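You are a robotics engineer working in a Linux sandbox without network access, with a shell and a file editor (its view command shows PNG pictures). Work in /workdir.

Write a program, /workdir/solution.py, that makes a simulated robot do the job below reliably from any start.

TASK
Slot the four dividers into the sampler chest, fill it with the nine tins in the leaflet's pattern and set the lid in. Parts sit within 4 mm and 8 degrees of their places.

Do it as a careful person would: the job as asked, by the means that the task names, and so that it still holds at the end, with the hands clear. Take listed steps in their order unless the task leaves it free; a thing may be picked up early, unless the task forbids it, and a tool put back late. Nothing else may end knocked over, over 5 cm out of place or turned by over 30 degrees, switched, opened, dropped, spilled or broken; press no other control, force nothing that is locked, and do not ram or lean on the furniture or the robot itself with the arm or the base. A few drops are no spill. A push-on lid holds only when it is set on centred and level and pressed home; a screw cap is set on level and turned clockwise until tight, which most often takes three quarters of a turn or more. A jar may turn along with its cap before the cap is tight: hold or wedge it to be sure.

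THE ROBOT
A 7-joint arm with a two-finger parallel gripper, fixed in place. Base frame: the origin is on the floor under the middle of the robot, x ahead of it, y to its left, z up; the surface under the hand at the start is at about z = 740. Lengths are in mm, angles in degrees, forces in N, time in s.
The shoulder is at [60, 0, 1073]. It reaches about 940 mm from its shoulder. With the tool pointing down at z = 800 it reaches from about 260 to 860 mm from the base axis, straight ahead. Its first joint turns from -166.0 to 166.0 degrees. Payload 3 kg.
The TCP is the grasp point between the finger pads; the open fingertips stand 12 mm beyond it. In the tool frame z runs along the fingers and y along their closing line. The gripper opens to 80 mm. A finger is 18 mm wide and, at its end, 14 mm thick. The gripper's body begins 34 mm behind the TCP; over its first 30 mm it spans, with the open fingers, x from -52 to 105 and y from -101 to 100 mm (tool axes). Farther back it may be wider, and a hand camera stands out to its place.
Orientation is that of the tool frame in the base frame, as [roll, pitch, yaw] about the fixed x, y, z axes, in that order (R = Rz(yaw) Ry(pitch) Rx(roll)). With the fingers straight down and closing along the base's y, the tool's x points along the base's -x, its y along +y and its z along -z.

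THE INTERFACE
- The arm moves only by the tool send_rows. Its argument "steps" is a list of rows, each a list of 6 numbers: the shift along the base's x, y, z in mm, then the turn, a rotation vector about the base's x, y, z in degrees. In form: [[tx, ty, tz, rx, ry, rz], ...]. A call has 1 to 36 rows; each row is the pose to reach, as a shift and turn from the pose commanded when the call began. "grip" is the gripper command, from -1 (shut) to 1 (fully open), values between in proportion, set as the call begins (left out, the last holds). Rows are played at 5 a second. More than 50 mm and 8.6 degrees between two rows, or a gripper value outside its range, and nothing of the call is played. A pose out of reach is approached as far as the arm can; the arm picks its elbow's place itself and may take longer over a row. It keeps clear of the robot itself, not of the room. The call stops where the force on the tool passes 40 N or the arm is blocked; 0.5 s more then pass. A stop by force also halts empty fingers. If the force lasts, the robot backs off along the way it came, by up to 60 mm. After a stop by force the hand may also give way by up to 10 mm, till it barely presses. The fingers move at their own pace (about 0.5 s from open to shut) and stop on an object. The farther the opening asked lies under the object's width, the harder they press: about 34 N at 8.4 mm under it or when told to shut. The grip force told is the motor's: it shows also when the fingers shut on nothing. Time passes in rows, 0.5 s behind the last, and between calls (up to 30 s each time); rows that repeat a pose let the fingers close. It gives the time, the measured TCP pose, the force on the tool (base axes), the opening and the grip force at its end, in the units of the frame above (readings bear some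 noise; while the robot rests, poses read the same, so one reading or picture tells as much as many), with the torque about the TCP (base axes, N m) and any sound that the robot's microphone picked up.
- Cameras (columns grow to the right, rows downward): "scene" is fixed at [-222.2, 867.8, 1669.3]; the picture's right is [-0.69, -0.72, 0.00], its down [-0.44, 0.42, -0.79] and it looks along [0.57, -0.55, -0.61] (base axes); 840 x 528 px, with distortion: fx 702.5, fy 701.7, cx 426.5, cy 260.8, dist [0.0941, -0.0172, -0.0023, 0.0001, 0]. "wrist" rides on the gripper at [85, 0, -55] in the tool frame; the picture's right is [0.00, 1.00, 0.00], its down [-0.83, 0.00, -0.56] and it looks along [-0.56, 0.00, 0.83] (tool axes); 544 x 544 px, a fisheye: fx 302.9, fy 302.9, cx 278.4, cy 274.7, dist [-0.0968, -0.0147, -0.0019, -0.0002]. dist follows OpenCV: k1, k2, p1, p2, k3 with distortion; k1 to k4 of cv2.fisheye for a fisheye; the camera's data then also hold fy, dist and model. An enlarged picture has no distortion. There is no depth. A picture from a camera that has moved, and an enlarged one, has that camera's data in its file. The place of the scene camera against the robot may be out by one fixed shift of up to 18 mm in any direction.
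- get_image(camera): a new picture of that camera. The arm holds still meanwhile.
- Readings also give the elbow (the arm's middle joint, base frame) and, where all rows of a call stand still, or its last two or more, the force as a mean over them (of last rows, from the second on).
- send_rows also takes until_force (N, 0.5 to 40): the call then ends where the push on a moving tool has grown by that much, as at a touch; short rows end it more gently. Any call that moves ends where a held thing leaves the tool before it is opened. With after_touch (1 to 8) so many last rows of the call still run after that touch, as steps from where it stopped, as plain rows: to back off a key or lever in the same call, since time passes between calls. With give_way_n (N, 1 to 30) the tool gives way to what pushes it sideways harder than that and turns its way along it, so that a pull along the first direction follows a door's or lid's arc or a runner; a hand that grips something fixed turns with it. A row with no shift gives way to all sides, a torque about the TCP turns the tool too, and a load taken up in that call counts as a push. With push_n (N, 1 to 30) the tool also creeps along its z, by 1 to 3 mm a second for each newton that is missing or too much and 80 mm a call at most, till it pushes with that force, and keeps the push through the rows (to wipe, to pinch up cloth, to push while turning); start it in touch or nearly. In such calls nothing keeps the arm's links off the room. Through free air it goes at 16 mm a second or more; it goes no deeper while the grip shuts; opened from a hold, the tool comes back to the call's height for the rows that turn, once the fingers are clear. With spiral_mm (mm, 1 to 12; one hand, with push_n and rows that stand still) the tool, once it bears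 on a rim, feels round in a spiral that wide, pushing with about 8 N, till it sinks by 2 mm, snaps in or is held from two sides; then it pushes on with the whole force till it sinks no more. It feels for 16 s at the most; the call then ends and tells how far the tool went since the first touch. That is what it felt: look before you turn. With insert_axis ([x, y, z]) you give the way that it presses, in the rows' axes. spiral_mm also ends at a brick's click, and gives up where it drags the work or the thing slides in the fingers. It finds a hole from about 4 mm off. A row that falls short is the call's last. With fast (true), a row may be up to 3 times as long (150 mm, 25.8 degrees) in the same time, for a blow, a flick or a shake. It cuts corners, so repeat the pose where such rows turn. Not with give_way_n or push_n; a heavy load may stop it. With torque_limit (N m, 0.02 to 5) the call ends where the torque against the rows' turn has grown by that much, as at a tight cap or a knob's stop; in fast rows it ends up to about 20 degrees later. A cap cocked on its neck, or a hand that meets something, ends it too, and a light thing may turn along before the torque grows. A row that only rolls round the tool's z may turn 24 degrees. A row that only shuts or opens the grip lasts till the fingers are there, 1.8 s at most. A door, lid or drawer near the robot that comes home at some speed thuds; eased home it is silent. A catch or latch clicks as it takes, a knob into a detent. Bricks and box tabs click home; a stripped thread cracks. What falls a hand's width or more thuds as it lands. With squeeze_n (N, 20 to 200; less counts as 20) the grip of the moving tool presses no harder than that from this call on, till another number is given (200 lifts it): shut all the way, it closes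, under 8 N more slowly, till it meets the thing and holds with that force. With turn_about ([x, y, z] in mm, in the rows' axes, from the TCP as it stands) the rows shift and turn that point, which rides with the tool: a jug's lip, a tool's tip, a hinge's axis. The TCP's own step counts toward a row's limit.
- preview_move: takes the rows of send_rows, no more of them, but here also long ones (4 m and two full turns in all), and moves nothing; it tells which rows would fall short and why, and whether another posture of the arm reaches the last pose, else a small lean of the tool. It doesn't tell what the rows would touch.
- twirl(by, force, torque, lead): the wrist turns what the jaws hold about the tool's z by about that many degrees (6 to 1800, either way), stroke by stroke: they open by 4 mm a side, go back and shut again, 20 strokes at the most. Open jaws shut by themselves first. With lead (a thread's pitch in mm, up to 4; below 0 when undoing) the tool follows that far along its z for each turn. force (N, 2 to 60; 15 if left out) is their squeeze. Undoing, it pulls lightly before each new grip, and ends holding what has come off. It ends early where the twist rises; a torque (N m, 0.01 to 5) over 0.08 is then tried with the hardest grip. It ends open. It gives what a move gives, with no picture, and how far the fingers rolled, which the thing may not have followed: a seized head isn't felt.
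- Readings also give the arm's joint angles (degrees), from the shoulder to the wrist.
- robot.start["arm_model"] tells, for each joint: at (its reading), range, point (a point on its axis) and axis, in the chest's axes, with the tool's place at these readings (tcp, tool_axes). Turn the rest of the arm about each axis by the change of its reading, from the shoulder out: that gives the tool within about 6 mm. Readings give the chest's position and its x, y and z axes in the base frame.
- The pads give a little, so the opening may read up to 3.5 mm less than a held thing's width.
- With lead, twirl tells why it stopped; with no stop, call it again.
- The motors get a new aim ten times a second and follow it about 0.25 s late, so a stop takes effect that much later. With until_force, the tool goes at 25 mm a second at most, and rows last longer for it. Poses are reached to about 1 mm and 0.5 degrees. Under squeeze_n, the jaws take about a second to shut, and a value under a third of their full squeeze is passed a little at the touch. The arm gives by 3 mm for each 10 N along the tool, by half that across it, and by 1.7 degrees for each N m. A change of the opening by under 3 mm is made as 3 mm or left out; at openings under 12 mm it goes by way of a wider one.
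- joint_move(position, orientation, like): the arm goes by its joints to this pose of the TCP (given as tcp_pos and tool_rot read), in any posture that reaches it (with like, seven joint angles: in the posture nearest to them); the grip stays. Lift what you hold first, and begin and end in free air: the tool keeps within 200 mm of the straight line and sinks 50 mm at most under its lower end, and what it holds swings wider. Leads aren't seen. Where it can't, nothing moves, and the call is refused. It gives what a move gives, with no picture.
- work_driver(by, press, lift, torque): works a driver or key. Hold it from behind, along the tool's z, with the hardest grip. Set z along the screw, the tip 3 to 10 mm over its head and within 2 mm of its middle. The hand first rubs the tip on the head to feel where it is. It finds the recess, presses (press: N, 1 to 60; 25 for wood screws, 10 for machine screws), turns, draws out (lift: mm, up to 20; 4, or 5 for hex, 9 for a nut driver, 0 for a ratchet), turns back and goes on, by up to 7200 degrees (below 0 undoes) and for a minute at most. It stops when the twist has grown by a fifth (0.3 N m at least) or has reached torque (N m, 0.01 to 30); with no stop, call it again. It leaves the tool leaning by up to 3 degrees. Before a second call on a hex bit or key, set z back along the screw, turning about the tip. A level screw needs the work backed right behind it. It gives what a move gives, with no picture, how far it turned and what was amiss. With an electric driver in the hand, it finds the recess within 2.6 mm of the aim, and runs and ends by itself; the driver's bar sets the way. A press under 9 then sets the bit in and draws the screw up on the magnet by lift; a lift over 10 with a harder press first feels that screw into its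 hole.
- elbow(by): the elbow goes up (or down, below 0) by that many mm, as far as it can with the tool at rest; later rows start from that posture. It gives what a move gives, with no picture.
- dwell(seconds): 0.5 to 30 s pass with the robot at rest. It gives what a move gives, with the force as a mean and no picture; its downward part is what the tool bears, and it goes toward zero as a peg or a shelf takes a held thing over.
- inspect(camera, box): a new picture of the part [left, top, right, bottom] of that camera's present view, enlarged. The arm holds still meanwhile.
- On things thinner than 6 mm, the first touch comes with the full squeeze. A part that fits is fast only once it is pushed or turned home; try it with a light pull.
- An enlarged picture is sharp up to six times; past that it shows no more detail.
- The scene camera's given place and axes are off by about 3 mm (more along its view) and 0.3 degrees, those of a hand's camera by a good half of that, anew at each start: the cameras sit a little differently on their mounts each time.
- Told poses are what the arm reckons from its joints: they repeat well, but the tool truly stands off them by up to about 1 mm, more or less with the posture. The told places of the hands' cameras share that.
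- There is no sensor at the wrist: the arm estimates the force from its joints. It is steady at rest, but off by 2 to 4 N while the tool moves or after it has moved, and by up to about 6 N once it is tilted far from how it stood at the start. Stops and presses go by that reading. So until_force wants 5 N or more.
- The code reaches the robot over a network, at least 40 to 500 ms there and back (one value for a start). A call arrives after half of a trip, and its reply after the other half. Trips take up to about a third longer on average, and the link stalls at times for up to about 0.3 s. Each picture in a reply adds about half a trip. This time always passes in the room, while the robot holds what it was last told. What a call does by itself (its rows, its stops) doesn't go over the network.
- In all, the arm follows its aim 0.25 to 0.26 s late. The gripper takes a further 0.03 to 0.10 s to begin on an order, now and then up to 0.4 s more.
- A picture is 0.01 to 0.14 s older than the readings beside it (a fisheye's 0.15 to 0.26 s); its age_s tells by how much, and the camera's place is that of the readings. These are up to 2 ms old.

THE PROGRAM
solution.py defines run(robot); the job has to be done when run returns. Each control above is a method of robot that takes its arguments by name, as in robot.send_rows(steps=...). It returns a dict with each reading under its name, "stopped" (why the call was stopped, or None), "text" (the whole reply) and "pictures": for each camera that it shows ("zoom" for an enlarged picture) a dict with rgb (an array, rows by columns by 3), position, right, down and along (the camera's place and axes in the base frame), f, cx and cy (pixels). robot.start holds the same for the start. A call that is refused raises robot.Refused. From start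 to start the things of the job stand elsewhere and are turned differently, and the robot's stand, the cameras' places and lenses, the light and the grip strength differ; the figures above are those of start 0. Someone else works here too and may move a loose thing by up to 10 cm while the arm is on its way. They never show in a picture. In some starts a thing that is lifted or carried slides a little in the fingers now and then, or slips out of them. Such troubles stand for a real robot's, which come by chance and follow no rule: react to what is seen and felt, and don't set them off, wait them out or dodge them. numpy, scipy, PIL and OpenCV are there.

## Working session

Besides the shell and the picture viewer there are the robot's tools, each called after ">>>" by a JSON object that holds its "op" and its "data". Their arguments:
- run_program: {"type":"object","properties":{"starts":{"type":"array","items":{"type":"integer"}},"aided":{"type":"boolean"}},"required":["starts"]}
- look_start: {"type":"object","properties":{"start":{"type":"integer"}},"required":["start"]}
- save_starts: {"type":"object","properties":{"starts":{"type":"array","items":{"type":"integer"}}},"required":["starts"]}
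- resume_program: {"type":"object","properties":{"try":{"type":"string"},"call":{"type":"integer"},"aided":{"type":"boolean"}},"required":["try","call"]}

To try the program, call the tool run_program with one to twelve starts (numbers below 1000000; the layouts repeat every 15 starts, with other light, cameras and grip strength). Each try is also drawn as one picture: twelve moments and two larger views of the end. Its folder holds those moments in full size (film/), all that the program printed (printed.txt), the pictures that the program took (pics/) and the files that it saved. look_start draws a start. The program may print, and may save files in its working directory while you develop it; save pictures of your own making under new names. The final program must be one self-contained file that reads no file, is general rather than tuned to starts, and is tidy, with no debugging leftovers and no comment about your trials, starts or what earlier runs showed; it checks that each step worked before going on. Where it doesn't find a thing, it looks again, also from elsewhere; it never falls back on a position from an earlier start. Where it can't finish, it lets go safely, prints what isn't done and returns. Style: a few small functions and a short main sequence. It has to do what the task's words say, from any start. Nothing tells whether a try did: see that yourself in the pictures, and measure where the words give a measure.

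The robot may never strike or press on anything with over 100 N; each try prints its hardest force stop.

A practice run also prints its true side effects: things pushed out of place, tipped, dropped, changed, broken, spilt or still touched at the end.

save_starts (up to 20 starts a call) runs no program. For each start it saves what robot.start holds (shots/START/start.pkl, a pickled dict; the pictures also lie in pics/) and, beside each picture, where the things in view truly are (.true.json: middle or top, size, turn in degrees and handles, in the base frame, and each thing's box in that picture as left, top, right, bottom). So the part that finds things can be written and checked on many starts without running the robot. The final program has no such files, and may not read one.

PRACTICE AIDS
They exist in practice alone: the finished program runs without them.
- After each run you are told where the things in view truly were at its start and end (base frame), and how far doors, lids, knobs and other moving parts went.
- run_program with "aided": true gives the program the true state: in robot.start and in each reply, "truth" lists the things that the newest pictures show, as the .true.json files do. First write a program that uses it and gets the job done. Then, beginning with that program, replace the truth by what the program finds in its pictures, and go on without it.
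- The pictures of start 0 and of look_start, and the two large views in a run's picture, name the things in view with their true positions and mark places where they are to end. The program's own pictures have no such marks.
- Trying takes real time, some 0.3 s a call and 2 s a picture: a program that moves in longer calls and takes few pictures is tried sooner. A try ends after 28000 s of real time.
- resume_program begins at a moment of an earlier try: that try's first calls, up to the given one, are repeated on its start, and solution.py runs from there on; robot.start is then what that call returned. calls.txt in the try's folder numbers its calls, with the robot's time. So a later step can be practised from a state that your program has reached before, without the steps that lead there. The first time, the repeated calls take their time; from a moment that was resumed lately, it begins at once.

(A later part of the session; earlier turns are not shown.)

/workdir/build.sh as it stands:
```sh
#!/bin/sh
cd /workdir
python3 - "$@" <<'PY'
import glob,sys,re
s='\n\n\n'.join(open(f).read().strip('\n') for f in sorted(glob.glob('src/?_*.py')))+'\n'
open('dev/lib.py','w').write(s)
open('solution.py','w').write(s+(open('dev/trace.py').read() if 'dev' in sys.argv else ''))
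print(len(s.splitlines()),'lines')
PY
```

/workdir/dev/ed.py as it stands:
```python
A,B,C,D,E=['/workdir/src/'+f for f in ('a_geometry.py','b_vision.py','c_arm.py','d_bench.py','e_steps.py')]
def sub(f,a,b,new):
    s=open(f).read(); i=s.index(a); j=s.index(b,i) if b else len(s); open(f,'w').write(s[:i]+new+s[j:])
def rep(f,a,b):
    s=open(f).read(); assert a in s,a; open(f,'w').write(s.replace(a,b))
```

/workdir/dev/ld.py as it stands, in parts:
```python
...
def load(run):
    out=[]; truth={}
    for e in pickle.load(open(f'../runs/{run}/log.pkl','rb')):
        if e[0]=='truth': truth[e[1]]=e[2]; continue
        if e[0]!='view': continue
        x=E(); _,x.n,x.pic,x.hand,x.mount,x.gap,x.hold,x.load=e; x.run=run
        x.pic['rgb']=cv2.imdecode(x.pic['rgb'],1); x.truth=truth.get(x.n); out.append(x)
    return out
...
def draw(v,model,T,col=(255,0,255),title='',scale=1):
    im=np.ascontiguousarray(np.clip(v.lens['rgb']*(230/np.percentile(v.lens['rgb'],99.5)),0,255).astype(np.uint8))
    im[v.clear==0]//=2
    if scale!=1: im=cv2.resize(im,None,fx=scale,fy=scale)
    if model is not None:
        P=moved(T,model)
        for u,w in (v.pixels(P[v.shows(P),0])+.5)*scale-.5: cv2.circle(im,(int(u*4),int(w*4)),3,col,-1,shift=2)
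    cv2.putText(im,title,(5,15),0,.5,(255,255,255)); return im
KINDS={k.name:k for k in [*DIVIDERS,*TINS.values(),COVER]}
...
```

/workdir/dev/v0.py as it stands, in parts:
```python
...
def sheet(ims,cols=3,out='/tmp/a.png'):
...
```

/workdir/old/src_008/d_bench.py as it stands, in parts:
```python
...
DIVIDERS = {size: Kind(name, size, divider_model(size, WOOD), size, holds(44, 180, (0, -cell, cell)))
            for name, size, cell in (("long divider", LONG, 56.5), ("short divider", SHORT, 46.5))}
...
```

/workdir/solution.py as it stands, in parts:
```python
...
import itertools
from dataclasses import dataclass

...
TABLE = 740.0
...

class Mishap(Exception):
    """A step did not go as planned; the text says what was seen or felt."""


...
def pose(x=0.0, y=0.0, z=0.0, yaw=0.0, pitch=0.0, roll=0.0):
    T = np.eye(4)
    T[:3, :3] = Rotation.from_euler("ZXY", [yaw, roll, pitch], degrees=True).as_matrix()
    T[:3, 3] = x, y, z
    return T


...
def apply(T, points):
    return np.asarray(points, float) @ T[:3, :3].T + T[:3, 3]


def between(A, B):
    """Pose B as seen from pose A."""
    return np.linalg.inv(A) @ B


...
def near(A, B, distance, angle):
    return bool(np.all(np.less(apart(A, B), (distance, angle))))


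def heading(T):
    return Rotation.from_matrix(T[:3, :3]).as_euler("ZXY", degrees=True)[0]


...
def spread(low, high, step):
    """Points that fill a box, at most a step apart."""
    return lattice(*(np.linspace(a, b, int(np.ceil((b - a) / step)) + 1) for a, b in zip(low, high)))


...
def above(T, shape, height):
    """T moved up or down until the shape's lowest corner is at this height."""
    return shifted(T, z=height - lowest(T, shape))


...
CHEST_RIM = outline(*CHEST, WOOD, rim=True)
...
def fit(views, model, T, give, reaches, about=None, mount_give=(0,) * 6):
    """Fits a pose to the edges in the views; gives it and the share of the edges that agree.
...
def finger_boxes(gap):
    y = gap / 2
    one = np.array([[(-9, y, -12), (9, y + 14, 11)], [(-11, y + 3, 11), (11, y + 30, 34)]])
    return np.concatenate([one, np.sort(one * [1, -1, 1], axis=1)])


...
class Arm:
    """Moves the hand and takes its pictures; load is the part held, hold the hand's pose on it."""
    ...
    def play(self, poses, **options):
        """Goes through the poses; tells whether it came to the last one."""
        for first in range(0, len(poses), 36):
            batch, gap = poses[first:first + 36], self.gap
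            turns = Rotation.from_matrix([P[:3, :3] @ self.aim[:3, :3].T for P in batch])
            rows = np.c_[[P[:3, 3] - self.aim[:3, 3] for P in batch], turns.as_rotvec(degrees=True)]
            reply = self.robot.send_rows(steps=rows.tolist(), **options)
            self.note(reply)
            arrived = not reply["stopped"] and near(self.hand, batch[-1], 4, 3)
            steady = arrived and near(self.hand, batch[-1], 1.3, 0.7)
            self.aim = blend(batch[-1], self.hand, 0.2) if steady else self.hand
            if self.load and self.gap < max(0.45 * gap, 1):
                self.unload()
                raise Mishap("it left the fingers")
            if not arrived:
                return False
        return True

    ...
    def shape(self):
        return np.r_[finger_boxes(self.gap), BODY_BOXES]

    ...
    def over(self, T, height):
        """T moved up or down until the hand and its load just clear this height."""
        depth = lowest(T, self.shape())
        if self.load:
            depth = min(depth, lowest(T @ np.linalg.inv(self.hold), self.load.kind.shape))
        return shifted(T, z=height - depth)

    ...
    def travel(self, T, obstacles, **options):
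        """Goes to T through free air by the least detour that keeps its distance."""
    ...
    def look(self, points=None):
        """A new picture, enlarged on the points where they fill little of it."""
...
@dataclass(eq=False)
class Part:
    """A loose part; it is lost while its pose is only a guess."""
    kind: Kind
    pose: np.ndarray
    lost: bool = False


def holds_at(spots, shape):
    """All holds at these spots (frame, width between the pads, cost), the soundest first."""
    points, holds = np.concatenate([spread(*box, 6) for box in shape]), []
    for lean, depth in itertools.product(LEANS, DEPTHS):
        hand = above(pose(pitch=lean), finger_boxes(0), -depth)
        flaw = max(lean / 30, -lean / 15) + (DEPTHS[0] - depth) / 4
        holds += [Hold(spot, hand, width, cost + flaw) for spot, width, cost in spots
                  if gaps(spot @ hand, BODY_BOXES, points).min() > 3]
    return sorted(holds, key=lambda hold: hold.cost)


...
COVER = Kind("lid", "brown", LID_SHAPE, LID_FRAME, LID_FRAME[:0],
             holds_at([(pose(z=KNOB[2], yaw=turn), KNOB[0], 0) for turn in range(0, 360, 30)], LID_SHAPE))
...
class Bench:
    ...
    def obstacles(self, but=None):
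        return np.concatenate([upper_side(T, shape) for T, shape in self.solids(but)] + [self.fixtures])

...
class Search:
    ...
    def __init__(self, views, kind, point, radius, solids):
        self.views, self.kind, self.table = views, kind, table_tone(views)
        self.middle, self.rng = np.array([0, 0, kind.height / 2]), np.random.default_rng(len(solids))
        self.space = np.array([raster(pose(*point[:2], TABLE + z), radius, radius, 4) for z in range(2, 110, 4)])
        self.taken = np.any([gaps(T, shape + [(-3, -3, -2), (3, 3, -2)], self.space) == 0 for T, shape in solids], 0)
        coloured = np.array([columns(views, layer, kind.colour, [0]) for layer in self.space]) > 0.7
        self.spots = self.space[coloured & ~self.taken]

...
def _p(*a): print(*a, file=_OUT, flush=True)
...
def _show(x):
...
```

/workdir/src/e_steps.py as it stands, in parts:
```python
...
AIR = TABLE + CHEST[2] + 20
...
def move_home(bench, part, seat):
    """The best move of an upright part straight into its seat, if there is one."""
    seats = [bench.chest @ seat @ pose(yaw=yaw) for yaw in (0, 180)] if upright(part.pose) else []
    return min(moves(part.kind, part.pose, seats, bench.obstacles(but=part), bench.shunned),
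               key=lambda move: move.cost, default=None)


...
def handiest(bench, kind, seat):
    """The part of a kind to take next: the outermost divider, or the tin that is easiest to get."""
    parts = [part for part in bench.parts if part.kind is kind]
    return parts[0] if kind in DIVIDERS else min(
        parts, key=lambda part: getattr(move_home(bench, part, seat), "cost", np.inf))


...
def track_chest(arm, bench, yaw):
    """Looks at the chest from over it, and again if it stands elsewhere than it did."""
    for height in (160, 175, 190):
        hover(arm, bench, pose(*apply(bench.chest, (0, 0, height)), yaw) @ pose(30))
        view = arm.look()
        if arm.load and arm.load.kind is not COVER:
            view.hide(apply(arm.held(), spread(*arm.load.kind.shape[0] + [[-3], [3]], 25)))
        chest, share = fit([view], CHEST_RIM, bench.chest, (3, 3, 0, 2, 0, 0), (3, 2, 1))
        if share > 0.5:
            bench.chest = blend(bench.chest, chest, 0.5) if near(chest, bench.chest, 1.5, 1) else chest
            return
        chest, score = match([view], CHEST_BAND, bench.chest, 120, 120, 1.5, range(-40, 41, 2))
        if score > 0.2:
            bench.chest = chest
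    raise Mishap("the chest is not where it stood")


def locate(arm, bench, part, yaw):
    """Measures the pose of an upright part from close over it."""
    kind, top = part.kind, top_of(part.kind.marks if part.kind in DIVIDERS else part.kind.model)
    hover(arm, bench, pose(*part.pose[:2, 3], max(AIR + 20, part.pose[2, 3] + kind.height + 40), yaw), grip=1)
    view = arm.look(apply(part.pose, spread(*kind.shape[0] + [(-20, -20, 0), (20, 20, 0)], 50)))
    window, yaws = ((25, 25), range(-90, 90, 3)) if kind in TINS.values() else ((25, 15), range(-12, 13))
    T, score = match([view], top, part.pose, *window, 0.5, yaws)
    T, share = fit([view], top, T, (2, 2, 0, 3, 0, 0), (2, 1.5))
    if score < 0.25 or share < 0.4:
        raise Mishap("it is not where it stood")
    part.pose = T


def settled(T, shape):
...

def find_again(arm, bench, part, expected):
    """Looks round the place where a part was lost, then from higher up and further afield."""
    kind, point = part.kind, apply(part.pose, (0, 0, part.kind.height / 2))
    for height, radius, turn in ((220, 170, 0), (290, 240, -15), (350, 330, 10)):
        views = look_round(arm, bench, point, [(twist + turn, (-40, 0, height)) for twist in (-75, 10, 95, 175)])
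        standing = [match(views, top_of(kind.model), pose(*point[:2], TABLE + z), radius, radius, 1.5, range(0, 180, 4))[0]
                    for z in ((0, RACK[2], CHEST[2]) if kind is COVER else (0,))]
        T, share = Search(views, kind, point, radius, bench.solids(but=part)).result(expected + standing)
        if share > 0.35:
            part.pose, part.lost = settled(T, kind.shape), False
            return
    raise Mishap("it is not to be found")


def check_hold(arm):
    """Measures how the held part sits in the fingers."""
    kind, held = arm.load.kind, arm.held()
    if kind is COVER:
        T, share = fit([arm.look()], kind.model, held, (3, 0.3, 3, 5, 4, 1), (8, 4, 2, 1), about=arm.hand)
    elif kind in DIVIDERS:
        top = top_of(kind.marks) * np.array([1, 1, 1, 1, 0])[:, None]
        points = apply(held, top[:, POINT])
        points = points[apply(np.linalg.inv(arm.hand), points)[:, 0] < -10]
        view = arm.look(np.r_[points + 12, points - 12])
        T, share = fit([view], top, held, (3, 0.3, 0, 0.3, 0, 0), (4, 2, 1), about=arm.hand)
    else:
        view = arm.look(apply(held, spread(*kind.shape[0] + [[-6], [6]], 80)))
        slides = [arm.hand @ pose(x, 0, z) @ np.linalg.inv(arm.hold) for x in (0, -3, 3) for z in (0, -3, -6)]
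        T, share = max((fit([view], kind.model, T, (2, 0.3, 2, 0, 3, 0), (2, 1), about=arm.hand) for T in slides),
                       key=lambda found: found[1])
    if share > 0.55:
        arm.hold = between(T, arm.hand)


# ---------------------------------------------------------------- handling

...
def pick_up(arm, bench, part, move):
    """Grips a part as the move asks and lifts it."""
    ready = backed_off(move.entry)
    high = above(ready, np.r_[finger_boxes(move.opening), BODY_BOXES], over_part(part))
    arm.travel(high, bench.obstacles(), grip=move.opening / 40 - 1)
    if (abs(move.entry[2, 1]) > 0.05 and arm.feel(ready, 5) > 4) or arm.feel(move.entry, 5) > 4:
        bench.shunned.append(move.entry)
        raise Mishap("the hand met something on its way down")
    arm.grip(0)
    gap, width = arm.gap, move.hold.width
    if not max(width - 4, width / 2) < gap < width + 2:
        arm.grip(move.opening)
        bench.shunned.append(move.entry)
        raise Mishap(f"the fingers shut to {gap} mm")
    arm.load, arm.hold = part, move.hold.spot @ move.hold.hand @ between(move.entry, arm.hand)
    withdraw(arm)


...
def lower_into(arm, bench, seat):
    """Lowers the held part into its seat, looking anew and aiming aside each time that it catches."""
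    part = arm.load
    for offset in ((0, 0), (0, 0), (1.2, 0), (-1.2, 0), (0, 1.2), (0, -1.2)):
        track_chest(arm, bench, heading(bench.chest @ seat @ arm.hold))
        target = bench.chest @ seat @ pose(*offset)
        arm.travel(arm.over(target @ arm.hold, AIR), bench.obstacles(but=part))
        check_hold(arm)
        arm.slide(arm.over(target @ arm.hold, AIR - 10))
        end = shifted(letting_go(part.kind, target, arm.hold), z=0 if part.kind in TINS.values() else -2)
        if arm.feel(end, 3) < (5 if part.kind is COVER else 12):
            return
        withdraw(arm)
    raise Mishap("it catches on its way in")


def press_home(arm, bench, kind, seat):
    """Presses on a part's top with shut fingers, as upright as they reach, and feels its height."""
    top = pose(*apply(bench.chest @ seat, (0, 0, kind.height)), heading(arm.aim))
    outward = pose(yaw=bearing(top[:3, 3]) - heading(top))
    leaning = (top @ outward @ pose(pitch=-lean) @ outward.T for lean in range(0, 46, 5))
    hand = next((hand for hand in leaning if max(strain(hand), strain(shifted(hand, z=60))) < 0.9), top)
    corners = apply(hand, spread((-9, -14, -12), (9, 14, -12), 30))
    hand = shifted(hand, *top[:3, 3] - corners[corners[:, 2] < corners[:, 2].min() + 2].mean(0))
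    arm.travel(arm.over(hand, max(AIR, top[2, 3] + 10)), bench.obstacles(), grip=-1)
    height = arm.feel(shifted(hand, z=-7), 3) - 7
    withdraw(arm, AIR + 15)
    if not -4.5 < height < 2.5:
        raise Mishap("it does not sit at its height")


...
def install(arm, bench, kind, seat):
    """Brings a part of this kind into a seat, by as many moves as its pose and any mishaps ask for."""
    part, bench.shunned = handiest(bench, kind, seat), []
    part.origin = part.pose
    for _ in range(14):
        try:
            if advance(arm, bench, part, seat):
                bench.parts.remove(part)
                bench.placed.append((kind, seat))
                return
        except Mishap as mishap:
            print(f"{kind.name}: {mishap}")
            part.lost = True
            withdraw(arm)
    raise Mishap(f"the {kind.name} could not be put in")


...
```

View /tmp/a.png

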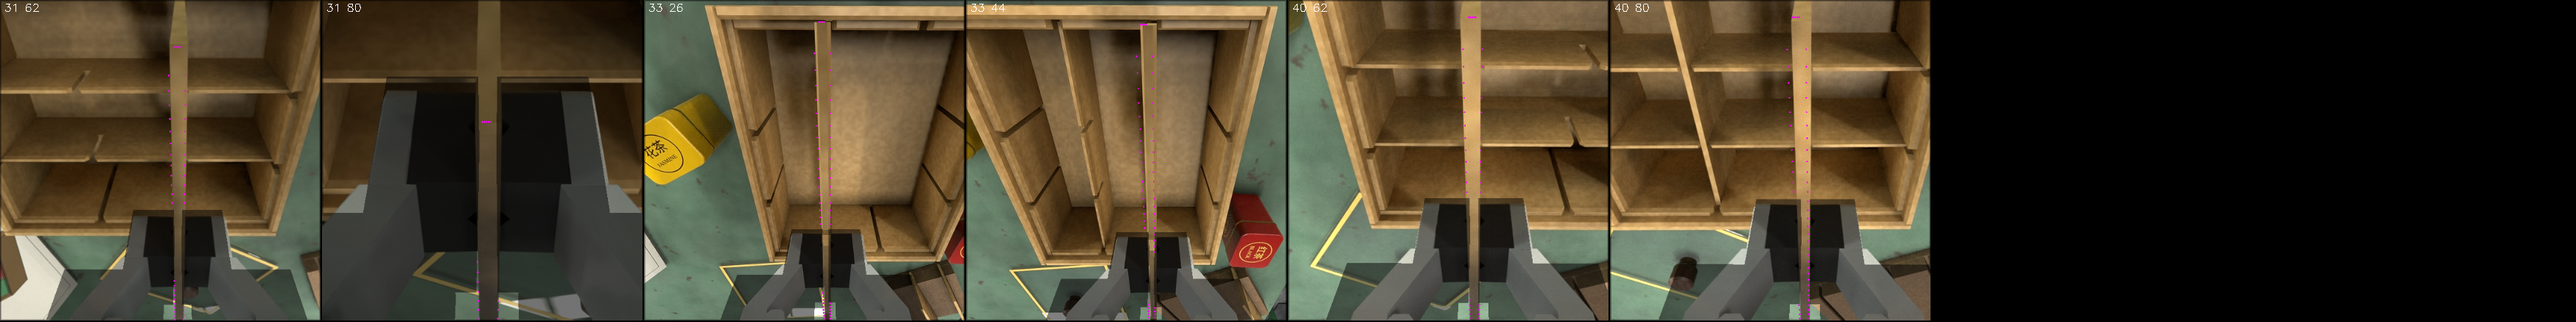

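```bash
cd /workdir; cat > /tmp/e3.py <<'EOF'
from ed import *
rep(A,"from dataclasses import dataclass","from dataclasses import dataclass, field")
sub(D,'''class Part:''','def holds_at','''class Part:
    """A loose part. It is lost while its pose is a guess; shunned are the grips that failed on it."""
    kind: Kind
    pose: np.ndarray
    lost: bool = False
    shunned: list = field(default_factory=list)

    def __post_init__(self):
        self.origin = self.pose


''')
s=open(E).read().replace('bench.shunned)','part.shunned)').replace('bench.shunned.append','part.shunned.append'); open(E,'w').write(s)
rep(E,'''    part, bench.shunned = handiest(bench, kind, seat), []
    part.origin = part.pose
''','''    part = handiest(bench, kind, seat)
''')
rep(C,'''            if self.load and self.gap < max(0.45 * gap, 1):''','''            if self.load and (self.gap < max(gap / 2, 1) or "left the tool" in str(reply["stopped"])):''')
sub(E,'def check_hold','# ---------------------------------------------------------------- handling','''def check_hold(arm):
    """Measures how a tin or the lid sits in the fingers, in case it has slid."""
    kind, held = arm.load.kind, arm.held()
    view = arm.look(apply(held, spread(*kind.shape[0] + [[-6], [6]], 80)))
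    give, reaches = ((3, 0.3, 3, 5, 4, 1), (8, 4, 2, 1)) if kind is COVER else ((2, 0.3, 2, 0, 3, 0), (2, 1))
    slides = [pose(x, 0, -drop, pitch=pitch) for drop in (0, 3, 6, 9) for x in (0, -3, 3) for pitch in (0, -6, 6)]
    for slide in slides[:1 if kind is COVER else None]:
        T, share = fit([view], kind.model, arm.hand @ slide @ np.linalg.inv(arm.hold), give, reaches, about=arm.hand)
        if share > 0.4:
            if kind is COVER or not near(T, held, 2, 2):
                arm.hold = between(T, arm.hand)
            return


''')
rep(E,'''        chest, share = fit([view], CHEST_RIM, bench.chest, (3, 3, 0, 2, 0, 0), (3, 2, 1))
        if share > 0.5:
''','''        chest, share = fit([view], CHEST_RIM, bench.chest, (3, 3, 1, 2, 0, 0), (3, 2, 1))
        if share > 0.5:
            chest[2, 3] = TABLE
''')
rep(E,'''(2, 2, 0, 3, 0, 0), (2, 1.5))''','''(2, 2, 1, 3, 0, 0), (2, 1.5))''')
rep(E,'''    part.pose = T

''','''    part.pose[:2] = T[:2]

''')
rep(E,"    part.pose[:2] = T[:2]","    part.pose = np.r_[T[:2], part.pose[2:]]")
sub(E,"    for offset in ((0, 0), (0, 0)","        arm.slide(arm.over(target @ arm.hold, AIR - 10))",'''    for scatter in (0, 0.5, 1.2, 1.2):
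        track_chest(arm, bench, heading(bench.chest @ seat @ arm.hold))
        target = bench.chest @ seat @ pose(*CHANCE.normal(0, scatter, 2))
        arm.travel(arm.over(target @ arm.hold, AIR), bench.obstacles(but=part))
        if part.kind not in DIVIDERS:
            check_hold(arm)
''')
rep(A,'''

class Mishap''','''
CHANCE = np.random.default_rng(0)


class Mishap''')
s=open(D).read().replace('self.middle, self.rng = np.array([0, 0, kind.height / 2]), np.random.default_rng(len(solids))','self.middle = np.array([0, 0, kind.height / 2])').replace('self.rng','CHANCE'); open(D,'w').write(s)
sub(E,"    corners = apply(hand, spread((-9","    arm.travel(arm.over(hand, max(AIR, top",'''    hand = above(hand @ pose(z=12), finger_boxes(0), top[2, 3])
''')
EOF
PYTHONPATH=dev python3 /tmp/e3.py
cat > dev/inject.py <<'EOF'


# ======== injected drops (development only)
_RNG, _DROP, _DONE = [None], [None], set()
_play = Arm.play
def _play2(s, poses, **o):
    if s.load and _DROP[0] is not None and 'until_force' not in o:
        if _DROP[0] < len(poses):
            k, _DROP[0] = _DROP[0], None
            if k: _play(s, poses[:k], **o)
            _p('INJECT', _show(s.held()))
            part = s.load; s.load = None
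            _play(s, poses[k:k + 2], grip=min((s.gap + 5) / 40 - 1, 1))
            _play(s, [s.aim], grip=-1)
            s.load = part
            return _play(s, poses[k + 2:k + 3] or [s.aim])
        _DROP[0] -= len(poses)
    return _play(s, poses, **o)
Arm.play = _play2
_pick = pick_up
def pick_up(arm, bench, part, move):
    _DROP[0] = None
    if id(part) not in _DONE and _RNG[0].random() < CHANCES[part.kind.name.split()[-1]]:
        _DONE.add(id(part)); _DROP[0] = int(_RNG[0].integers(*ROWS))
    return _pick(arm, bench, part, move)
_steps = assembly_steps
def assembly_steps(p): return [s for k, s in enumerate(_steps(p)) if k in STEPS]
_run0 = run
def run(robot):
    _RNG[0] = np.random.default_rng(int(abs(robot.start["pictures"]["scene"]["position"][0]) * 10))
    _run0(robot)
EOF
cat > inj.sh <<'EOF'
#!/bin/sh
# inj.sh "CHANCES=...; ROWS=...; STEPS=..."
cd /workdir; ./build.sh dev; cat dev/inject.py >> solution.py; echo "$1" >> solution.py; python3 -c "import ast;ast.parse(open('solution.py').read())"
EOF
chmod +x inj.sh; ./inj.sh "CHANCES=dict(divider=1,tin=1,lid=1); ROWS=(4,12); STEPS=(0,1,2,3)"; grep -n "def press_home" -A14 src/e_steps.py
```

```text
1199 lines
304:def press_home(arm, bench, kind, seat):
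305-    """Presses on a part's top with shut fingers, as upright as they reach, and feels its height."""
306-    top = pose(*apply(bench.chest @ seat, (0, 0, kind.height)), heading(arm.aim))
307-    outward = pose(yaw=bearing(top[:3, 3]) - heading(top))
308-    leaning = (top @ outward @ pose(pitch=-lean) @ outward.T for lean in range(0, 46, 5))
309-    hand = next((hand for hand in leaning if max(strain(hand), strain(shifted(hand, z=60))) < 0.9), top)
310-    hand = above(hand @ pose(z=12), finger_boxes(0), top[2, 3])
311-    arm.travel(arm.over(hand, max(AIR, top[2, 3] + 10)), bench.obstacles(), grip=-1)
312-    height = arm.feel(shifted(hand, z=-7), 3) - 7
313-    withdraw(arm, AIR + 15)
314-    if not -4.5 < height < 2.5:
315-        raise Mishap("it does not sit at its height")
316-
317-
318-def advance(arm, bench, part, seat):
```

>>> {"op": "run_program", "data": {"starts": [60,62,64,65,67,69], "aided": true}}

```text
start 60: the program ran to its end; ended at 549 s after 169 calls; force stops 0; side effects: none; picture: runs/011_start60/film.png
truly, at the start (base frame, mm): sampler chest middle [590.0, 199.0, 776.0], turned -82.0 degrees; long divider middle [538.0, 430.0, 774.0], turned -92.0 degrees; short divider middle [458.0, 433.0, 774.0], turned -92.0 degrees; long divider middle [578.0, 429.0, 774.0], turned -92.0 degrees; short divider middle [498.0, 432.0, 774.0], turned -92.0 degrees; sampler tin middle [768.0, 95.0, 769.0], turned -6.0 degrees; sampler tin middle [451.0, -35.0, 769.0], turned 129.0 degrees; sampler tin middle [575.0, -282.0, 769.0], turned -25.0 degrees; sampler tin middle [581.0, -113.0, 769.0], turned -23.0 degrees; sampler tin middle [657.0, -43.0, 769.0], turned -166.0 degrees; sampler tin middle [552.0, -199.0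, 769.0], turned -74.0 degrees; sampler tin middle [688.0, -269.0, 769.0], turned -114.0 degrees; sampler tin middle [565.0, 37.0, 769.0], turned -142.0 degrees; sampler tin middle [749.0, -122.0, 769.0], turned -150.0 degrees; chest lid middle [725.0, 471.0, 755.0], turned -47.0 degrees; divider stand middle [518.0, 431.0, 751.0], turned -92.0 degrees
truly, at the end (base frame, mm): sampler chest middle [591.0, 199.0, 776.0], turned -82.0 degrees; long divider middle [536.0, 430.0, 774.0], turned -92.0 degrees; short divider middle [458.0, 433.0, 774.0], turned -92.0 degrees; long divider middle [474.0, 146.0, 786.0], turned 2.0 degrees; short divider middle [498.0, 432.0, 774.0], turned -92.0 degrees; sampler tin middle [768.0, 95.0, 769.0], turned -6.0 degrees; sampler tin middle [451.0, -35.0, 769.0], turned 129.0 degrees; sampler tin middle [575.0, -282.0, 769.0], turned -25.0 degrees; sampler tin middle [581.0, -113.0, 769.0], turned -23.0 degrees; sampler tin middle [657.0, -43.0, 769.0], turned -166.0 degrees; sampler tin middle [552.0, -199.0, 769.0], turned -74.0 degrees; sampler tin middle [688.0, -269.0, 769.0], turned -114.0 degrees; sampler tin middle [565.0, 37.0, 769.0], turned -142.0 degrees; sampler tin middle [749.0, -122.0, 769.0], turned -150.0 degrees; chest lid middle [725.0, 471.0, 755.0], turned -47.0 degrees; divider stand middle [518.0, 431.0, 751.0], turned -92.0 degrees
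long divider: it left the fingers
long divider: the fingers shut to 7.7 mm
long divider: the arm was stopped on its way
long divider: the arm was stopped on its way
long divider: the arm was stopped on its way
long divider: the arm was stopped on its way
long divider: the arm was stopped on its way
long divider: the arm was stopped on its way
long divider: the arm was stopped on its way
long divider: the arm was stopped on its way
long divider: the arm was stopped on its way
long divider: the arm was stopped on its way
long divider: the arm was stopped on its way
Not finished: the long divider could not be put in

start 62: the program ran to its end; ended at 668 s after 178 calls; force stops 0; side effects: none; picture: runs/011_start62/film.png
truly, at the start (base frame, mm): sampler chest middle [408.0, 613.0, 776.0], turned -171.0 degrees; long divider middle [81.0, 659.0, 774.0], turned -43.0 degrees; short divider middle [27.0, 600.0, 774.0], turned -43.0 degrees; long divider middle [108.0, 688.0, 774.0], turned -43.0 degrees; short divider middle [54.0, 630.0, 774.0], turned -43.0 degrees; sampler tin middle [453.0, 274.0, 769.0], turned 6.0 degrees; sampler tin middle [266.0, 474.0, 769.0], turned -119.0 degrees; sampler tin middle [455.0, 412.0, 769.0], turned 171.0 degrees; sampler tin middle [672.0, 217.0, 769.0], turned 176.0 degrees; sampler tin middle [360.0, 255.0, 769.0], turned -116.0 degrees; sampler tin middle [550.0, 164.0, 769.0], turned -176.0 degrees; sampler tin middle [582.0, 317.0, 769.0], turned -61.0 degrees; sampler tin middle [567.0, 467.0, 769.0], turned -40.0 degrees; sampler tin middle [316.0, 356.0, 769.0], turned -139.0 degrees; chest lid middle [262.0, 826.0, 755.0], turned 132.0 degrees
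truly, at the end (base frame, mm): sampler chest middle [407.0, 627.0, 776.0], turned -171.0 degrees; long divider middle [81.0, 659.0, 774.0], turned -43.0 degrees; short divider middle [27.0, 601.0, 774.0], turned -43.0 degrees; long divider middle [385.0, 504.0, 788.0], turned 94.0 degrees; short divider middle [54.0, 630.0, 774.0], turned -43.0 degrees; sampler tin middle [453.0, 274.0, 769.0], turned 6.0 degrees; sampler tin middle [266.0, 474.0, 769.0], turned -119.0 degrees; sampler tin middle [455.0, 412.0, 769.0], turned 171.0 degrees; sampler tin middle [672.0, 217.0, 769.0], turned 176.0 degrees; sampler tin middle [360.0, 255.0, 769.0], turned -116.0 degrees; sampler tin middle [550.0, 164.0, 769.0], turned -176.0 degrees; sampler tin middle [582.0, 317.0, 769.0], turned -61.0 degrees; sampler tin middle [567.0, 467.0, 769.0], turned -40.0 degrees; sampler tin middle [316.0, 356.0, 769.0], turned -139.0 degrees; chest lid middle [254.0, 838.0, 755.0], turned 137.0 degrees; leaflet middle [584.0, 801.0, 873.0], turned -46.0 degrees
long divider: it left the fingers
long divider: the fingers shut to 9.0 mm
long divider: no grip takes it from where it lies
long divider: no grip takes it from where it lies
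long divider: no grip takes it from where it lies
long divider: no grip takes it from where it lies
long divider: no grip takes it from where it lies
long divider: no grip takes it from where it lies
long divider: no grip takes it from where it lies
long divider: the fingers shut to 9.9 mm
Not finished: the long divider could not be put in

start 64: the program ran to its end; ended at 659 s after 204 calls; force stops 1, the hardest at 50 N; side effects: none; picture: runs/011_start64/film.png
truly, at the start (base frame, mm): sampler chest middle [391.0, 502.0, 776.0], turned -40.0 degrees; long divider middle [96.0, 661.0, 774.0], turned -36.0 degrees; short divider middle [48.0, 596.0, 774.0], turned -36.0 degrees; long divider middle [119.0, 693.0, 774.0], turned -36.0 degrees; short divider middle [72.0, 628.0, 774.0], turned -36.0 degrees; sampler tin middle [587.0, 470.0, 769.0], turned 171.0 degrees; sampler tin middle [332.0, 363.0, 769.0], turned 117.0 degrees; sampler tin middle [744.0, 328.0, 769.0], turned 120.0 degrees; sampler tin middle [535.0, 404.0, 769.0], turned 166.0 degrees; sampler tin middle [657.0, 419.0, 769.0], turned -180.0 degrees; sampler tin middle [515.0, 210.0, 769.0], turned -16.0 degrees; sampler tin middle [230.0, 453.0, 769.0], turned 29.0 degrees; sampler tin middle [687.0, 163.0, 769.0], turned 19.0 degrees; sampler tin middle [482.0, 665.0, 769.0], turned -107.0 degrees; chest lid middle [272.0, 755.0, 755.0], turned 82.0 degrees; divider stand middle [84.0, 644.0, 751.0], turned -36.0 degrees
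truly, at the end (base frame, mm): sampler chest middle [391.0, 503.0, 776.0], turned -41.0 degrees; long divider middle [553.0, 40.0, 741.0], turned -45.0 degrees; sampler tin middle [587.0, 470.0, 769.0], turned 171.0 degrees; sampler tin middle [332.0, 363.0, 769.0], turned 117.0 degrees; sampler tin middle [744.0, 328.0, 769.0], turned 120.0 degrees; sampler tin middle [657.0, 419.0, 769.0], turned -180.0 degrees; sampler tin middle [515.0, 210.0, 769.0], turned -16.0 degrees; sampler tin middle [230.0, 453.0, 769.0], turned 29.0 degrees; sampler tin middle [687.0, 163.0, 769.0], turned 19.0 degrees; sampler tin middle [482.0, 665.0, 769.0], turned -107.0 degrees; chest lid middle [272.0, 755.0, 755.0], turned 82.0 degrees
long divider: it left the fingers
long divider: the fingers shut to 37.1 mm
long divider: the fingers shut to 39.2 mm
long divider: the fingers shut to 0.0 mm
long divider: the fingers shut to 0.0 mm
long divider: the arm was stopped on its way
long divider: the fingers shut to 5.2 mm
long divider: the hand met something on its way down
long divider: the hand met something on its way down
long divider: it is not where it stood
long divider: it is not where it stood
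Not finished: the long divider could not be put in

start 65: the program ran to its end; ended at 340 s after 116 calls; force stops 0; side effects: none; picture: runs/011_start65/film.png
truly, at the start (base frame, mm): sampler chest middle [508.0, 407.0, 776.0], turned -154.0 degrees; long divider middle [176.0, 533.0, 774.0], turned -33.0 degrees; short divider middle [132.0, 466.0, 774.0], turned -33.0 degrees; long divider middle [197.0, 566.0, 774.0], turned -33.0 degrees; short divider middle [154.0, 499.0, 774.0], turned -33.0 degrees; sampler tin middle [629.0, 169.0, 769.0], turned 69.0 degrees; sampler tin middle [547.0, 207.0, 769.0], turned -55.0 degrees; sampler tin middle [779.0, 63.0, 769.0], turned 158.0 degrees; sampler tin middle [572.0, 30.0, 769.0], turned -145.0 degrees; sampler tin middle [793.0, 261.0, 769.0], turned -146.0 degrees; sampler tin middle [487.0, 80.0, 769.0], turned -47.0 degrees; sampler tin middle [326.0, 267.0, 769.0], turned -100.0 degrees; sampler tin middle [445.0, 234.0, 769.0], turned 3.0 degrees; sampler tin middle [655.0, 273.0, 769.0], turned 118.0 degrees; chest lid middle [401.0, 701.0, 755.0], turned 9.0 degrees
truly, at the end (base frame, mm): sampler chest middle [519.0, 388.0, 776.0], turned -154.0 degrees; long divider middle [176.0, 533.0, 774.0], turned -33.0 degrees; short divider middle [132.0, 466.0, 774.0], turned -33.0 degrees; long divider middle [576.0, 258.0, 781.0], turned -57.0 degrees; short divider middle [154.0, 499.0, 774.0], turned -33.0 degrees; sampler tin middle [630.0, 167.0, 769.0], turned 68.0 degrees; sampler tin middle [547.0, 207.0, 769.0], turned -55.0 degrees; sampler tin middle [779.0, 63.0, 769.0], turned 158.0 degrees; sampler tin middle [572.0, 30.0, 769.0], turned -145.0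 degrees; sampler tin middle [793.0, 261.0, 769.0], turned -146.0 degrees; sampler tin middle [487.0, 80.0, 769.0], turned -47.0 degrees; sampler tin middle [445.0, 234.0, 769.0], turned 3.0 degrees; sampler tin middle [655.0, 273.0, 769.0], turned 118.0 degrees; chest lid middle [401.0, 701.0, 755.0], turned 9.0 degrees; divider stand middle [165.0, 516.0, 751.0], turned -33.0 degrees; leaflet middle [748.0, 573.0, 873.0], turned -46.0 degrees
long divider: it left the fingers
long divider: the fingers shut to 9.0 mm
long divider: the fingers shut to 0.0 mm
long divider: the fingers shut to 0.0 mm
long divider: the hand met something on its way down
long divider: the fingers shut to 0.0 mm
long divider: the arm was stopped on its way
long divider: the arm was stopped on its way
long divider: the arm was stopped on its way
long divider: the arm was stopped on its way
long divider: the arm was stopped on its way
long divider: the arm was stopped on its way
long divider: the arm was stopped on its way
Not finished: the long divider could not be put in

start 67: the program ran to its end; ended at 657 s after 196 calls; force stops 0; side effects: none; picture: runs/011_start67/film.png
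truly, at the start (base frame, mm): sampler chest middle [408.0, 465.0, 776.0], turned -42.0 degrees; long divider middle [200.0, 609.0, 774.0], turned -18.0 degrees; short divider middle [175.0, 533.0, 774.0], turned -18.0 degrees; long divider middle [212.0, 647.0, 774.0], turned -18.0 degrees; short divider middle [187.0, 571.0, 774.0], turned -18.0 degrees; sampler tin middle [551.0, 157.0, 769.0], turned -79.0 degrees; sampler tin middle [432.0, 273.0, 769.0], turned 93.0 degrees; sampler tin middle [652.0, 358.0, 769.0], turned 79.0 degrees; sampler tin middle [285.0, 390.0, 769.0], turned -90.0 degrees; sampler tin middle [607.0, 74.0, 769.0], turned 31.0 degrees; sampler tin middle [575.0, 415.0, 769.0], turned -57.0 degrees; sampler tin middle [637.0, 479.0, 769.0], turned -86.0 degrees; sampler tin middle [668.0, 217.0, 769.0], turned -57.0 degrees; sampler tin middle [537.0, 594.0, 769.0], turned 11.0 degrees; chest lid middle [366.0, 725.0, 755.0], turned -46.0 degrees
truly, at the end (base frame, mm): sampler chest middle [382.0, 438.0, 776.0], turned -32.0 degrees; long divider middle [365.0, 431.0, 783.0], turned 12.0 degrees; short divider middle [192.0, 530.0, 774.0], turned -2.0 degrees; long divider middle [522.0, 411.0, 741.0], turned -118.0 degrees; short divider middle [197.0, 569.0, 774.0], turned -3.0 degrees; sampler tin middle [551.0, 157.0, 769.0], turned -79.0 degrees; sampler tin middle [432.0, 273.0, 769.0], turned 93.0 degrees; sampler tin middle [652.0, 358.0, 769.0], turned 79.0 degrees; sampler tin middle [274.0, 374.0, 769.0], turned -90.0 degrees; sampler tin middle [607.0, 74.0, 769.0], turned 31.0 degrees; sampler tin middle [584.0, 412.0, 769.0], turned -58.0 degrees; sampler tin middle [637.0, 479.0, 769.0], turned -86.0 degrees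; sampler tin middle [668.0, 217.0, 769.0], turned -57.0 degrees; sampler tin middle [537.0, 594.0, 769.0], turned 11.0 degrees; chest lid middle [374.0, 748.0, 755.0], turned -39.0 degrees; divider stand middle [198.0, 589.0, 751.0], turned -3.0 degrees
long divider: it left the fingers
long divider: the fingers shut to 54.6 mm
long divider: the fingers shut to 54.6 mm
long divider: the fingers shut to 54.6 mm
long divider: the fingers shut to 54.6 mm
long divider: the fingers shut to 54.2 mm
long divider: the fingers shut to 8.4 mm
long divider: it is not where it stood
long divider: it left the fingers
long divider: no grip takes it from where it lies
long divider: the fingers shut to 9.9 mm
Not finished: the long divider could not be put in

start 69: the program ran to its end; ended at 687 s after 221 calls; force stops 0; side effects: none; picture: runs/011_start69/film.png
truly, at the start (base frame, mm): sampler chest middle [322.0, 634.0, 776.0], turned 143.0 degrees; long divider middle [86.0, 568.0, 774.0], turned -47.0 degrees; short divider middle [28.0, 513.0, 774.0], turned -47.0 degrees; long divider middle [115.0, 596.0, 774.0], turned -47.0 degrees; short divider middle [57.0, 541.0, 774.0], turned -47.0 degrees; sampler tin middle [220.0, 512.0, 769.0], turned 30.0 degrees; sampler tin middle [444.0, 370.0, 769.0], turned -133.0 degrees; sampler tin middle [410.0, 482.0, 769.0], turned -103.0 degrees; sampler tin middle [598.0, 367.0, 769.0], turned 26.0 degrees; sampler tin middle [712.0, 283.0, 769.0], turned -129.0 degrees; sampler tin middle [527.0, 553.0, 769.0], turned -17.0 degrees; sampler tin middle [350.0, 377.0, 769.0], turned -57.0 degrees; sampler tin middle [599.0, 218.0, 769.0], turned 96.0 degrees; sampler tin middle [458.0, 198.0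, 769.0], turned -112.0 degrees; chest lid middle [148.0, 839.0, 755.0], turned 37.0 degrees
truly, at the end (base frame, mm): sampler chest middle [296.0, 598.0, 776.0], turned 136.0 degrees; long divider middle [86.0, 568.0, 774.0], turned -47.0 degrees; short divider middle [28.0, 513.0, 774.0], turned -47.0 degrees; long divider middle [115.0, 597.0, 774.0], turned -47.0 degrees; short divider middle [57.0, 541.0, 774.0], turned -47.0 degrees; sampler tin middle [214.0, 504.0, 769.0], turned 34.0 degrees; sampler tin middle [444.0, 370.0, 769.0], turned -133.0 degrees; sampler tin middle [410.0, 482.0, 769.0], turned -103.0 degrees; sampler tin middle [598.0, 367.0, 769.0], turned 26.0 degrees; sampler tin middle [527.0, 553.0, 769.0], turned -17.0 degrees; sampler tin middle [350.0, 377.0, 769.0], turned -57.0 degrees; sampler tin middle [599.0, 218.0, 769.0], turned 96.0 degrees; sampler tin middle [458.0, 198.0, 769.0], turned -112.0 degrees; chest lid middle [148.0, 839.0, 755.0], turned 37.0 degrees; leaflet middle [584.0, 698.0, 873.0], turned -46.0 degrees; divider stand middle [71.0, 554.0, 751.0], turned -47.0 degrees
long divider: it left the fingers
long divider: the fingers shut to 9.0 mm
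long divider: it left the fingers
long divider: the hand met something on its way down
long divider: the hand met something on its way down
long divider: the hand met something on its way down
long divider: the fingers shut to 5.0 mm
long divider: the fingers shut to 10.5 mm
long divider: the fingers shut to 10.5 mm
long divider: the fingers shut to 10.2 mm
long divider: the fingers shut to 5.0 mm
long divider: the fingers shut to 8.0 mm
long divider: the fingers shut to 6.0 mm
long divider: the fingers shut to 8.8 mm
Not finished: the long divider could not be put in
```

```bash
cd /workdir/dev; cat > ev.py <<'EOF'
"""ev.py run... : events of a run with the truth at each search; sheet of the searches"""
from ld import *
import re
ims=[]
def tname(n): return 'sampler tin' if 'tin' in n else 'chest lid' if n=='lid' else n
args=[a for a in sys.argv[1:] if not a.startswith('-')]; lim=int(([a[2:] for a in sys.argv if a.startswith('-n')] or [99])[0])
for run in args:
    log=pickle.load(open(f'../runs/{run}/log.pkl','rb')); L=load(run); found=[e for e in log if e[0]=='found']; k=0; print('=====',run)
    lines=open(f'../runs/{run}/trace.txt').read().split('\n'); last=''; share=0; n=0; last_call=''
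    for l in lines:
        if l.startswith('  #'): n=int(l.split()[0][1:]); last_call=l if 'rows' in l else last_call
        if l.startswith('    fit ='): share=max(share,float(l.split()[-1]))
        if l.startswith('find_again'): share=0; last='f'
        elif l.startswith('    ->') and last=='f':
            _,m,name,T=found[k]; k+=1; last=''
            if k>lim: break
            kind=KINDS[name]; c=apply(T,[0,0,kind.height/2]); vs=[x for x in L if x.n<=m][-4:]
            ts=[t for x in vs for t in x.truth or [] if t['name']==tname(name)]
            t=min(ts,key=lambda t:np.linalg.norm(c-t['centre'])) if ts else None
            print(f'#{m} FOUND {name} s{share:.2f} c',c.round(),'tilt',round(np.degrees(np.arccos(T[2,2].clip(-1,1)))),*(('| err',(c-t['centre']).round(1),'tilt',t['tilt']) if t else ()))
            ims.append(draw(view(vs[1]),kind.model,T,title=f'{run[-3:]} #{m}',scale=1)[60:420,92:452].copy()); cv2.putText(ims[-1],f'{run[-3:]} #{m}',(5,15),0,.5,(255,255,255))
        elif l.startswith('pick_up') and ('-a' in sys.argv or 'hold [ 0. 0. 44.' not in re.sub(' +',' ',l)):
            print(f'#{n} pick',re.sub(r'\.\d*','',re.sub(' +',' ',l[l.index('MOVE')+5:])))
        elif 'MISHAP' in l and not l.startswith('  install'): print(f'#{n}',l.strip(),'|',re.sub(' +',' ',last_call[last_call.find('->'):])[:150] if 'left' not in l else '')
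        elif l.startswith(('INJECT','install','drag','nudge')): print(f'#{n}',re.sub(r'\.\d*','',re.sub(' +',' ',l)))
if ims: sheet(ims[:20],5)
EOF
python3 ev.py 011_start6{0,2,4,5,7,9} -n3
```

```text
===== 011_start60
#16 install long divider [ 0 23 5 -0 0 0 ]
#23 INJECT [587 361 840 -88 0 -0 ]
#26 track_chest MISHAP it left the fingers | 
#26 lower_into MISHAP it left the fingers | 
#34 FOUND long divider s0.61 c [563. 349. 792.] tilt 91 | err [ 0.6  0.  -1.3] tilt 93
#34 pick cost 7 w52 open 70 hold [-89 0 26 -45 0 90 ] entry [559 264 819 87 -26 -0] to [521 122 825 97 90 8 ]
#51 FOUND long divider s0.64 c [478. 146. 787.] tilt 87 | err [-0.1  0.4 -0.8] tilt 87
#51 pick cost 16 w3 open 36 hold [89 0 26 -0 52 0 ] entry [553 148 834 -84 -34 -28] to [ 455 -194 740 -135 0 0 ]
#57 pick_up MISHAP the fingers shut to 7.7 mm | -> [553.1, 148.6, 835.7] [-146.0, 29.5, 113.5] F [-0.8, -1.5, 0.3] gap 35.8 
#66 FOUND long divider s0.64 c [474. 146. 785.] tilt 87 | err [-0.3  0.1 -0.7] tilt 88
#66 pick cost 18 w3 open 36 hold [97 0 26 -0 52 0] entry [554 148 837 -84 -34 -30] to [ 455 -194 740 -90 0 0 ]
#68 pick_up MISHAP the arm was stopped on its way | -> [564.7, 149.9, 888.5] [-147.1, 28.7, 126.1] F [-0.3, -0.8, -0.9] gap 36.2 [('out of reach, approached as far as the arm can', 'row 1 (row 1: joint 
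===== 011_start62
#16 install long divider [ 0 23 5 -0 0 0 ]
#23 INJECT [183 686 838 -71 -0 0 ]
#26 track_chest MISHAP it left the fingers | 
#26 lower_into MISHAP it left the fingers | 
#34 FOUND long divider s0.69 c [184. 685. 766.] tilt 180 | err [-2.   0.1  0. ] tilt 0
#34 pick cost 15 w3 open 28 hold [ -56 0 -10 -180 142 0 ] entry [200 631 802 91 -38 -0 ] to [330 679 825 8 90 8 ]
#51 FOUND long divider s0.47 c [422. 563. 809.] tilt 90 | err [  66.3 -118.4  -15.7] tilt 90
#51 pick cost 5 w52 open 70 hold [ 56 -4 26 -22 0 -90 ] entry [478 571 805 9 22 -0 ] to [312 623 825 98 -90 8 ]
#55 pick_up MISHAP the fingers shut to 9.0 mm | -> [477.8, 572.2, 804.9] [179.8, -21.7, -170.6] F [0.7, 1.7, -0.6] gap 70.3 
#64 FOUND long divider s0.54 c [414. 561. 782.] tilt 165 | err [  50.9 -153.2  -23.4] tilt 90
#64 move_aside MISHAP no grip takes it from where it lies | -> [446.5, 594.6, 960.2] [-179.9, 0.0, 52.3] F [0.1, 1.0, -0.2] gap 80.0 
===== 011_start64
#16 install long divider [ 0 23 5 -0 0 0 ]
#22 INJECT [118 692 818 -36 0 0 ]
#25 pick_up MISHAP it left the fingers | 
#33 FOUND long divider s0.47 c [108. 679. 790.] tilt 106 | err [ -9.9 -15.1  15.7] tilt 1
#33 pick cost 6 w52 open 70 hold [ 56 4 26 -158 0 -90 ] entry [152 644 785 143 -22 16] to [ 302 541 825 -129 -90 -8 ]
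#38 pick_up MISHAP the fingers shut to 37.1 mm | -> [154.6, 646.3, 791.5] [164.2, 22.0, -42.6] F [0.4, 0.5, -1.8] gap 70.3 
#47 FOUND long divider s0.52 c [108. 680. 791.] tilt 99 | err [-10.4 -14.6  17.5] tilt 3
#47 pick cost 6 w52 open 70 hold [ 56 4 26 -158 0 -90 ] entry [153 647 787 144 -21 8] to [ 302 541 825 -129 -90 -8 ]
#52 pick_up MISHAP the fingers shut to 39.2 mm | -> [154.4, 649.2, 791.3] [172.0, 21.8, -38.7] F [0.4, -0.1, -0.8] gap 70.0 
#61 FOUND long divider s0.58 c [ 98. 667. 821.] tilt 139 | err [ 3.5  6.1 47.2] tilt 5
#61 pick cost 3 w3 open 21 hold [ 81 0 26 -0 135 0 ] entry [162 617 827 138 -39 40] to [453 431 825 50 -90 -8 ]
#66 pick_up MISHAP the fingers shut to 0.0 mm | -> [162.5, 616.9, 827.2] [132.2, 29.0, -69.5] F [-0.2, 1.5, 0.6] gap 21.0 
===== 011_start65
#16 install long divider [ 0 23 5 -0 0 0 ]
#23 INJECT [219 563 833 -40 0 0 ]
#26 track_chest MISHAP it left the fingers | 
#26 lower_into MISHAP it left the fingers | 
#34 FOUND long divider s0.76 c [288. 583. 742.] tilt 90 | err [0.2 0.4 0.5] tilt 90
#34 pick cost 10 w52 open 70 hold [ 56 11 26 -22 0 -90 ] entry [253 627 753 127 22 -0 ] to [ 519 324 825 -153 -90 8 ]
#51 FOUND long divider s0.50 c [479. 450. 809.] tilt 90 | err [-62.5 111.  -15.8] tilt 90
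#51 pick cost 5 w52 open 70 hold [56 4 26 22 0 90 ] entry [529 475 805 26 22 0 ] to [418 377 825 -63 -90 -8 ]
#55 pick_up MISHAP the fingers shut to 9.0 mm | -> [530.1, 475.0, 805.5] [179.8, -22.0, -153.4] F [0.7, 0.7, 0.7] gap 69.8 
#64 FOUND long divider s0.43 c [499. 455. 791.] tilt 163 | err [-74.2 177.9   5.3] tilt 88
#64 pick cost 13 w3 open 28 hold [ 0 0 -10 -0 -142 0 ] entry [492 460 826 23 32 -0] to [414 447 825 26 90 8 ]
#68 pick_up MISHAP the fingers shut to 0.0 mm | -> [492.7, 459.7, 826.9] [-179.3, -32.4, -157.0] F [1.1, 0.1, 1.1] gap 28.1 
===== 011_start67
#16 install long divider [ 0 23 5 -0 0 0 ]
#23 INJECT [269 605 838 -24 0 0 ]
#26 track_chest MISHAP it left the fingers | 
#26 lower_into MISHAP it left the fingers | 
#34 FOUND long divider s0.60 c [278. 616. 761.] tilt 92 | err [-0.2 -0.6 -0.4] tilt 90
#34 pick cost 9 w52 open 70 hold [-76 -4 26 158 0 -90 ] entry [207 636 781 164 8 1 ] to [433 354 825 48 90 -8 ]
#38 pick_up MISHAP the fingers shut to 54.6 mm | -> [207.1, 636.2, 781.7] [178.4, -8.8, -15.1] F [0.2, -0.3, -0.4] gap 69.5 
#47 FOUND long divider s0.53 c [278. 617. 760.] tilt 91 | err [-0.7 -0.2  0.4] tilt 90
#47 pick cost 11 w52 open 70 hold [-76 -4 26 158 0 -90 ] entry [207 637 780 164 9 0 ] to [433 354 825 48 90 -8 ]
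#51 pick_up MISHAP the fingers shut to 54.6 mm | -> [207.5, 637.1, 780.2] [179.4, -9.8, -16.0] F [-0.4, 1.7, 0.3] gap 69.7 
#60 FOUND long divider s0.54 c [279. 617. 760.] tilt 91 | err [-0.4 -0.7 -0.3] tilt 90
#60 pick cost 12 w52 open 70 hold [-76 -4 26 -22 0 90 ] entry [207 638 779 -16 -10 -0] to [ 328 516 825 -131 90 -8 ]
#64 pick_up MISHAP the fingers shut to 54.6 mm | -> [208.0, 638.4, 779.2] [-179.3, 10.1, 163.8] F [0.4, -0.3, -0.2] gap 69.7 
===== 011_start69
#16 install long divider [ 0 23 5 -0 0 0 ]
#22 INJECT [115 595 832 -47 -0 0 ]
#25 track_chest MISHAP it left the fingers | 
#25 lower_into MISHAP it left the fingers | 
#50 FOUND long divider s0.60 c [348. 679. 814.] tilt 98 | err [233.5  81.8  39.9] tilt 2
#50 pick cost 5 w52 open 70 hold [ 56 4 26 -158 0 -90 ] entry [392 643 811 141 -20 7] to [ 207 638 825 -127 -90 -8 ]
#55 pick_up MISHAP the fingers shut to 9.0 mm | -> [392.9, 643.8, 812.1] [171.9, 20.2, -41.4] F [-0.3, -0.9, 1.0] gap 69.8 
#64 FOUND long divider s0.48 c [356. 673. 784.] tilt 165 | err [240.8  75.9  10.3] tilt 2
#64 pick cost 16 w3 open 28 hold [ -76 0 -10 -0 -142 0 ] entry [415 628 824 -41 34 0] to [355 525 825 52 90 -8 ]
#69 pick_up MISHAP it left the fingers | 
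#77 FOUND long divider s0.52 c [269. 563. 774.] tilt 180 | err [154.  -33.6   0. ] tilt 2
#77 pick cost 11 w3 open 21 hold [ 97 0 9 -180 -128 0 ] entry [196 628 790 138 52 -0 ] to [ 355 525 825 -127 -90 8 ]
#79 pick_up MISHAP the hand met something on its way down | -> [196.5, 627.9, 820.3] [-179.8, -52.1, -42.0] F [-0.5, 0.6, 2.4] gap 21.2 stopped in row 9: TOUCH 
```

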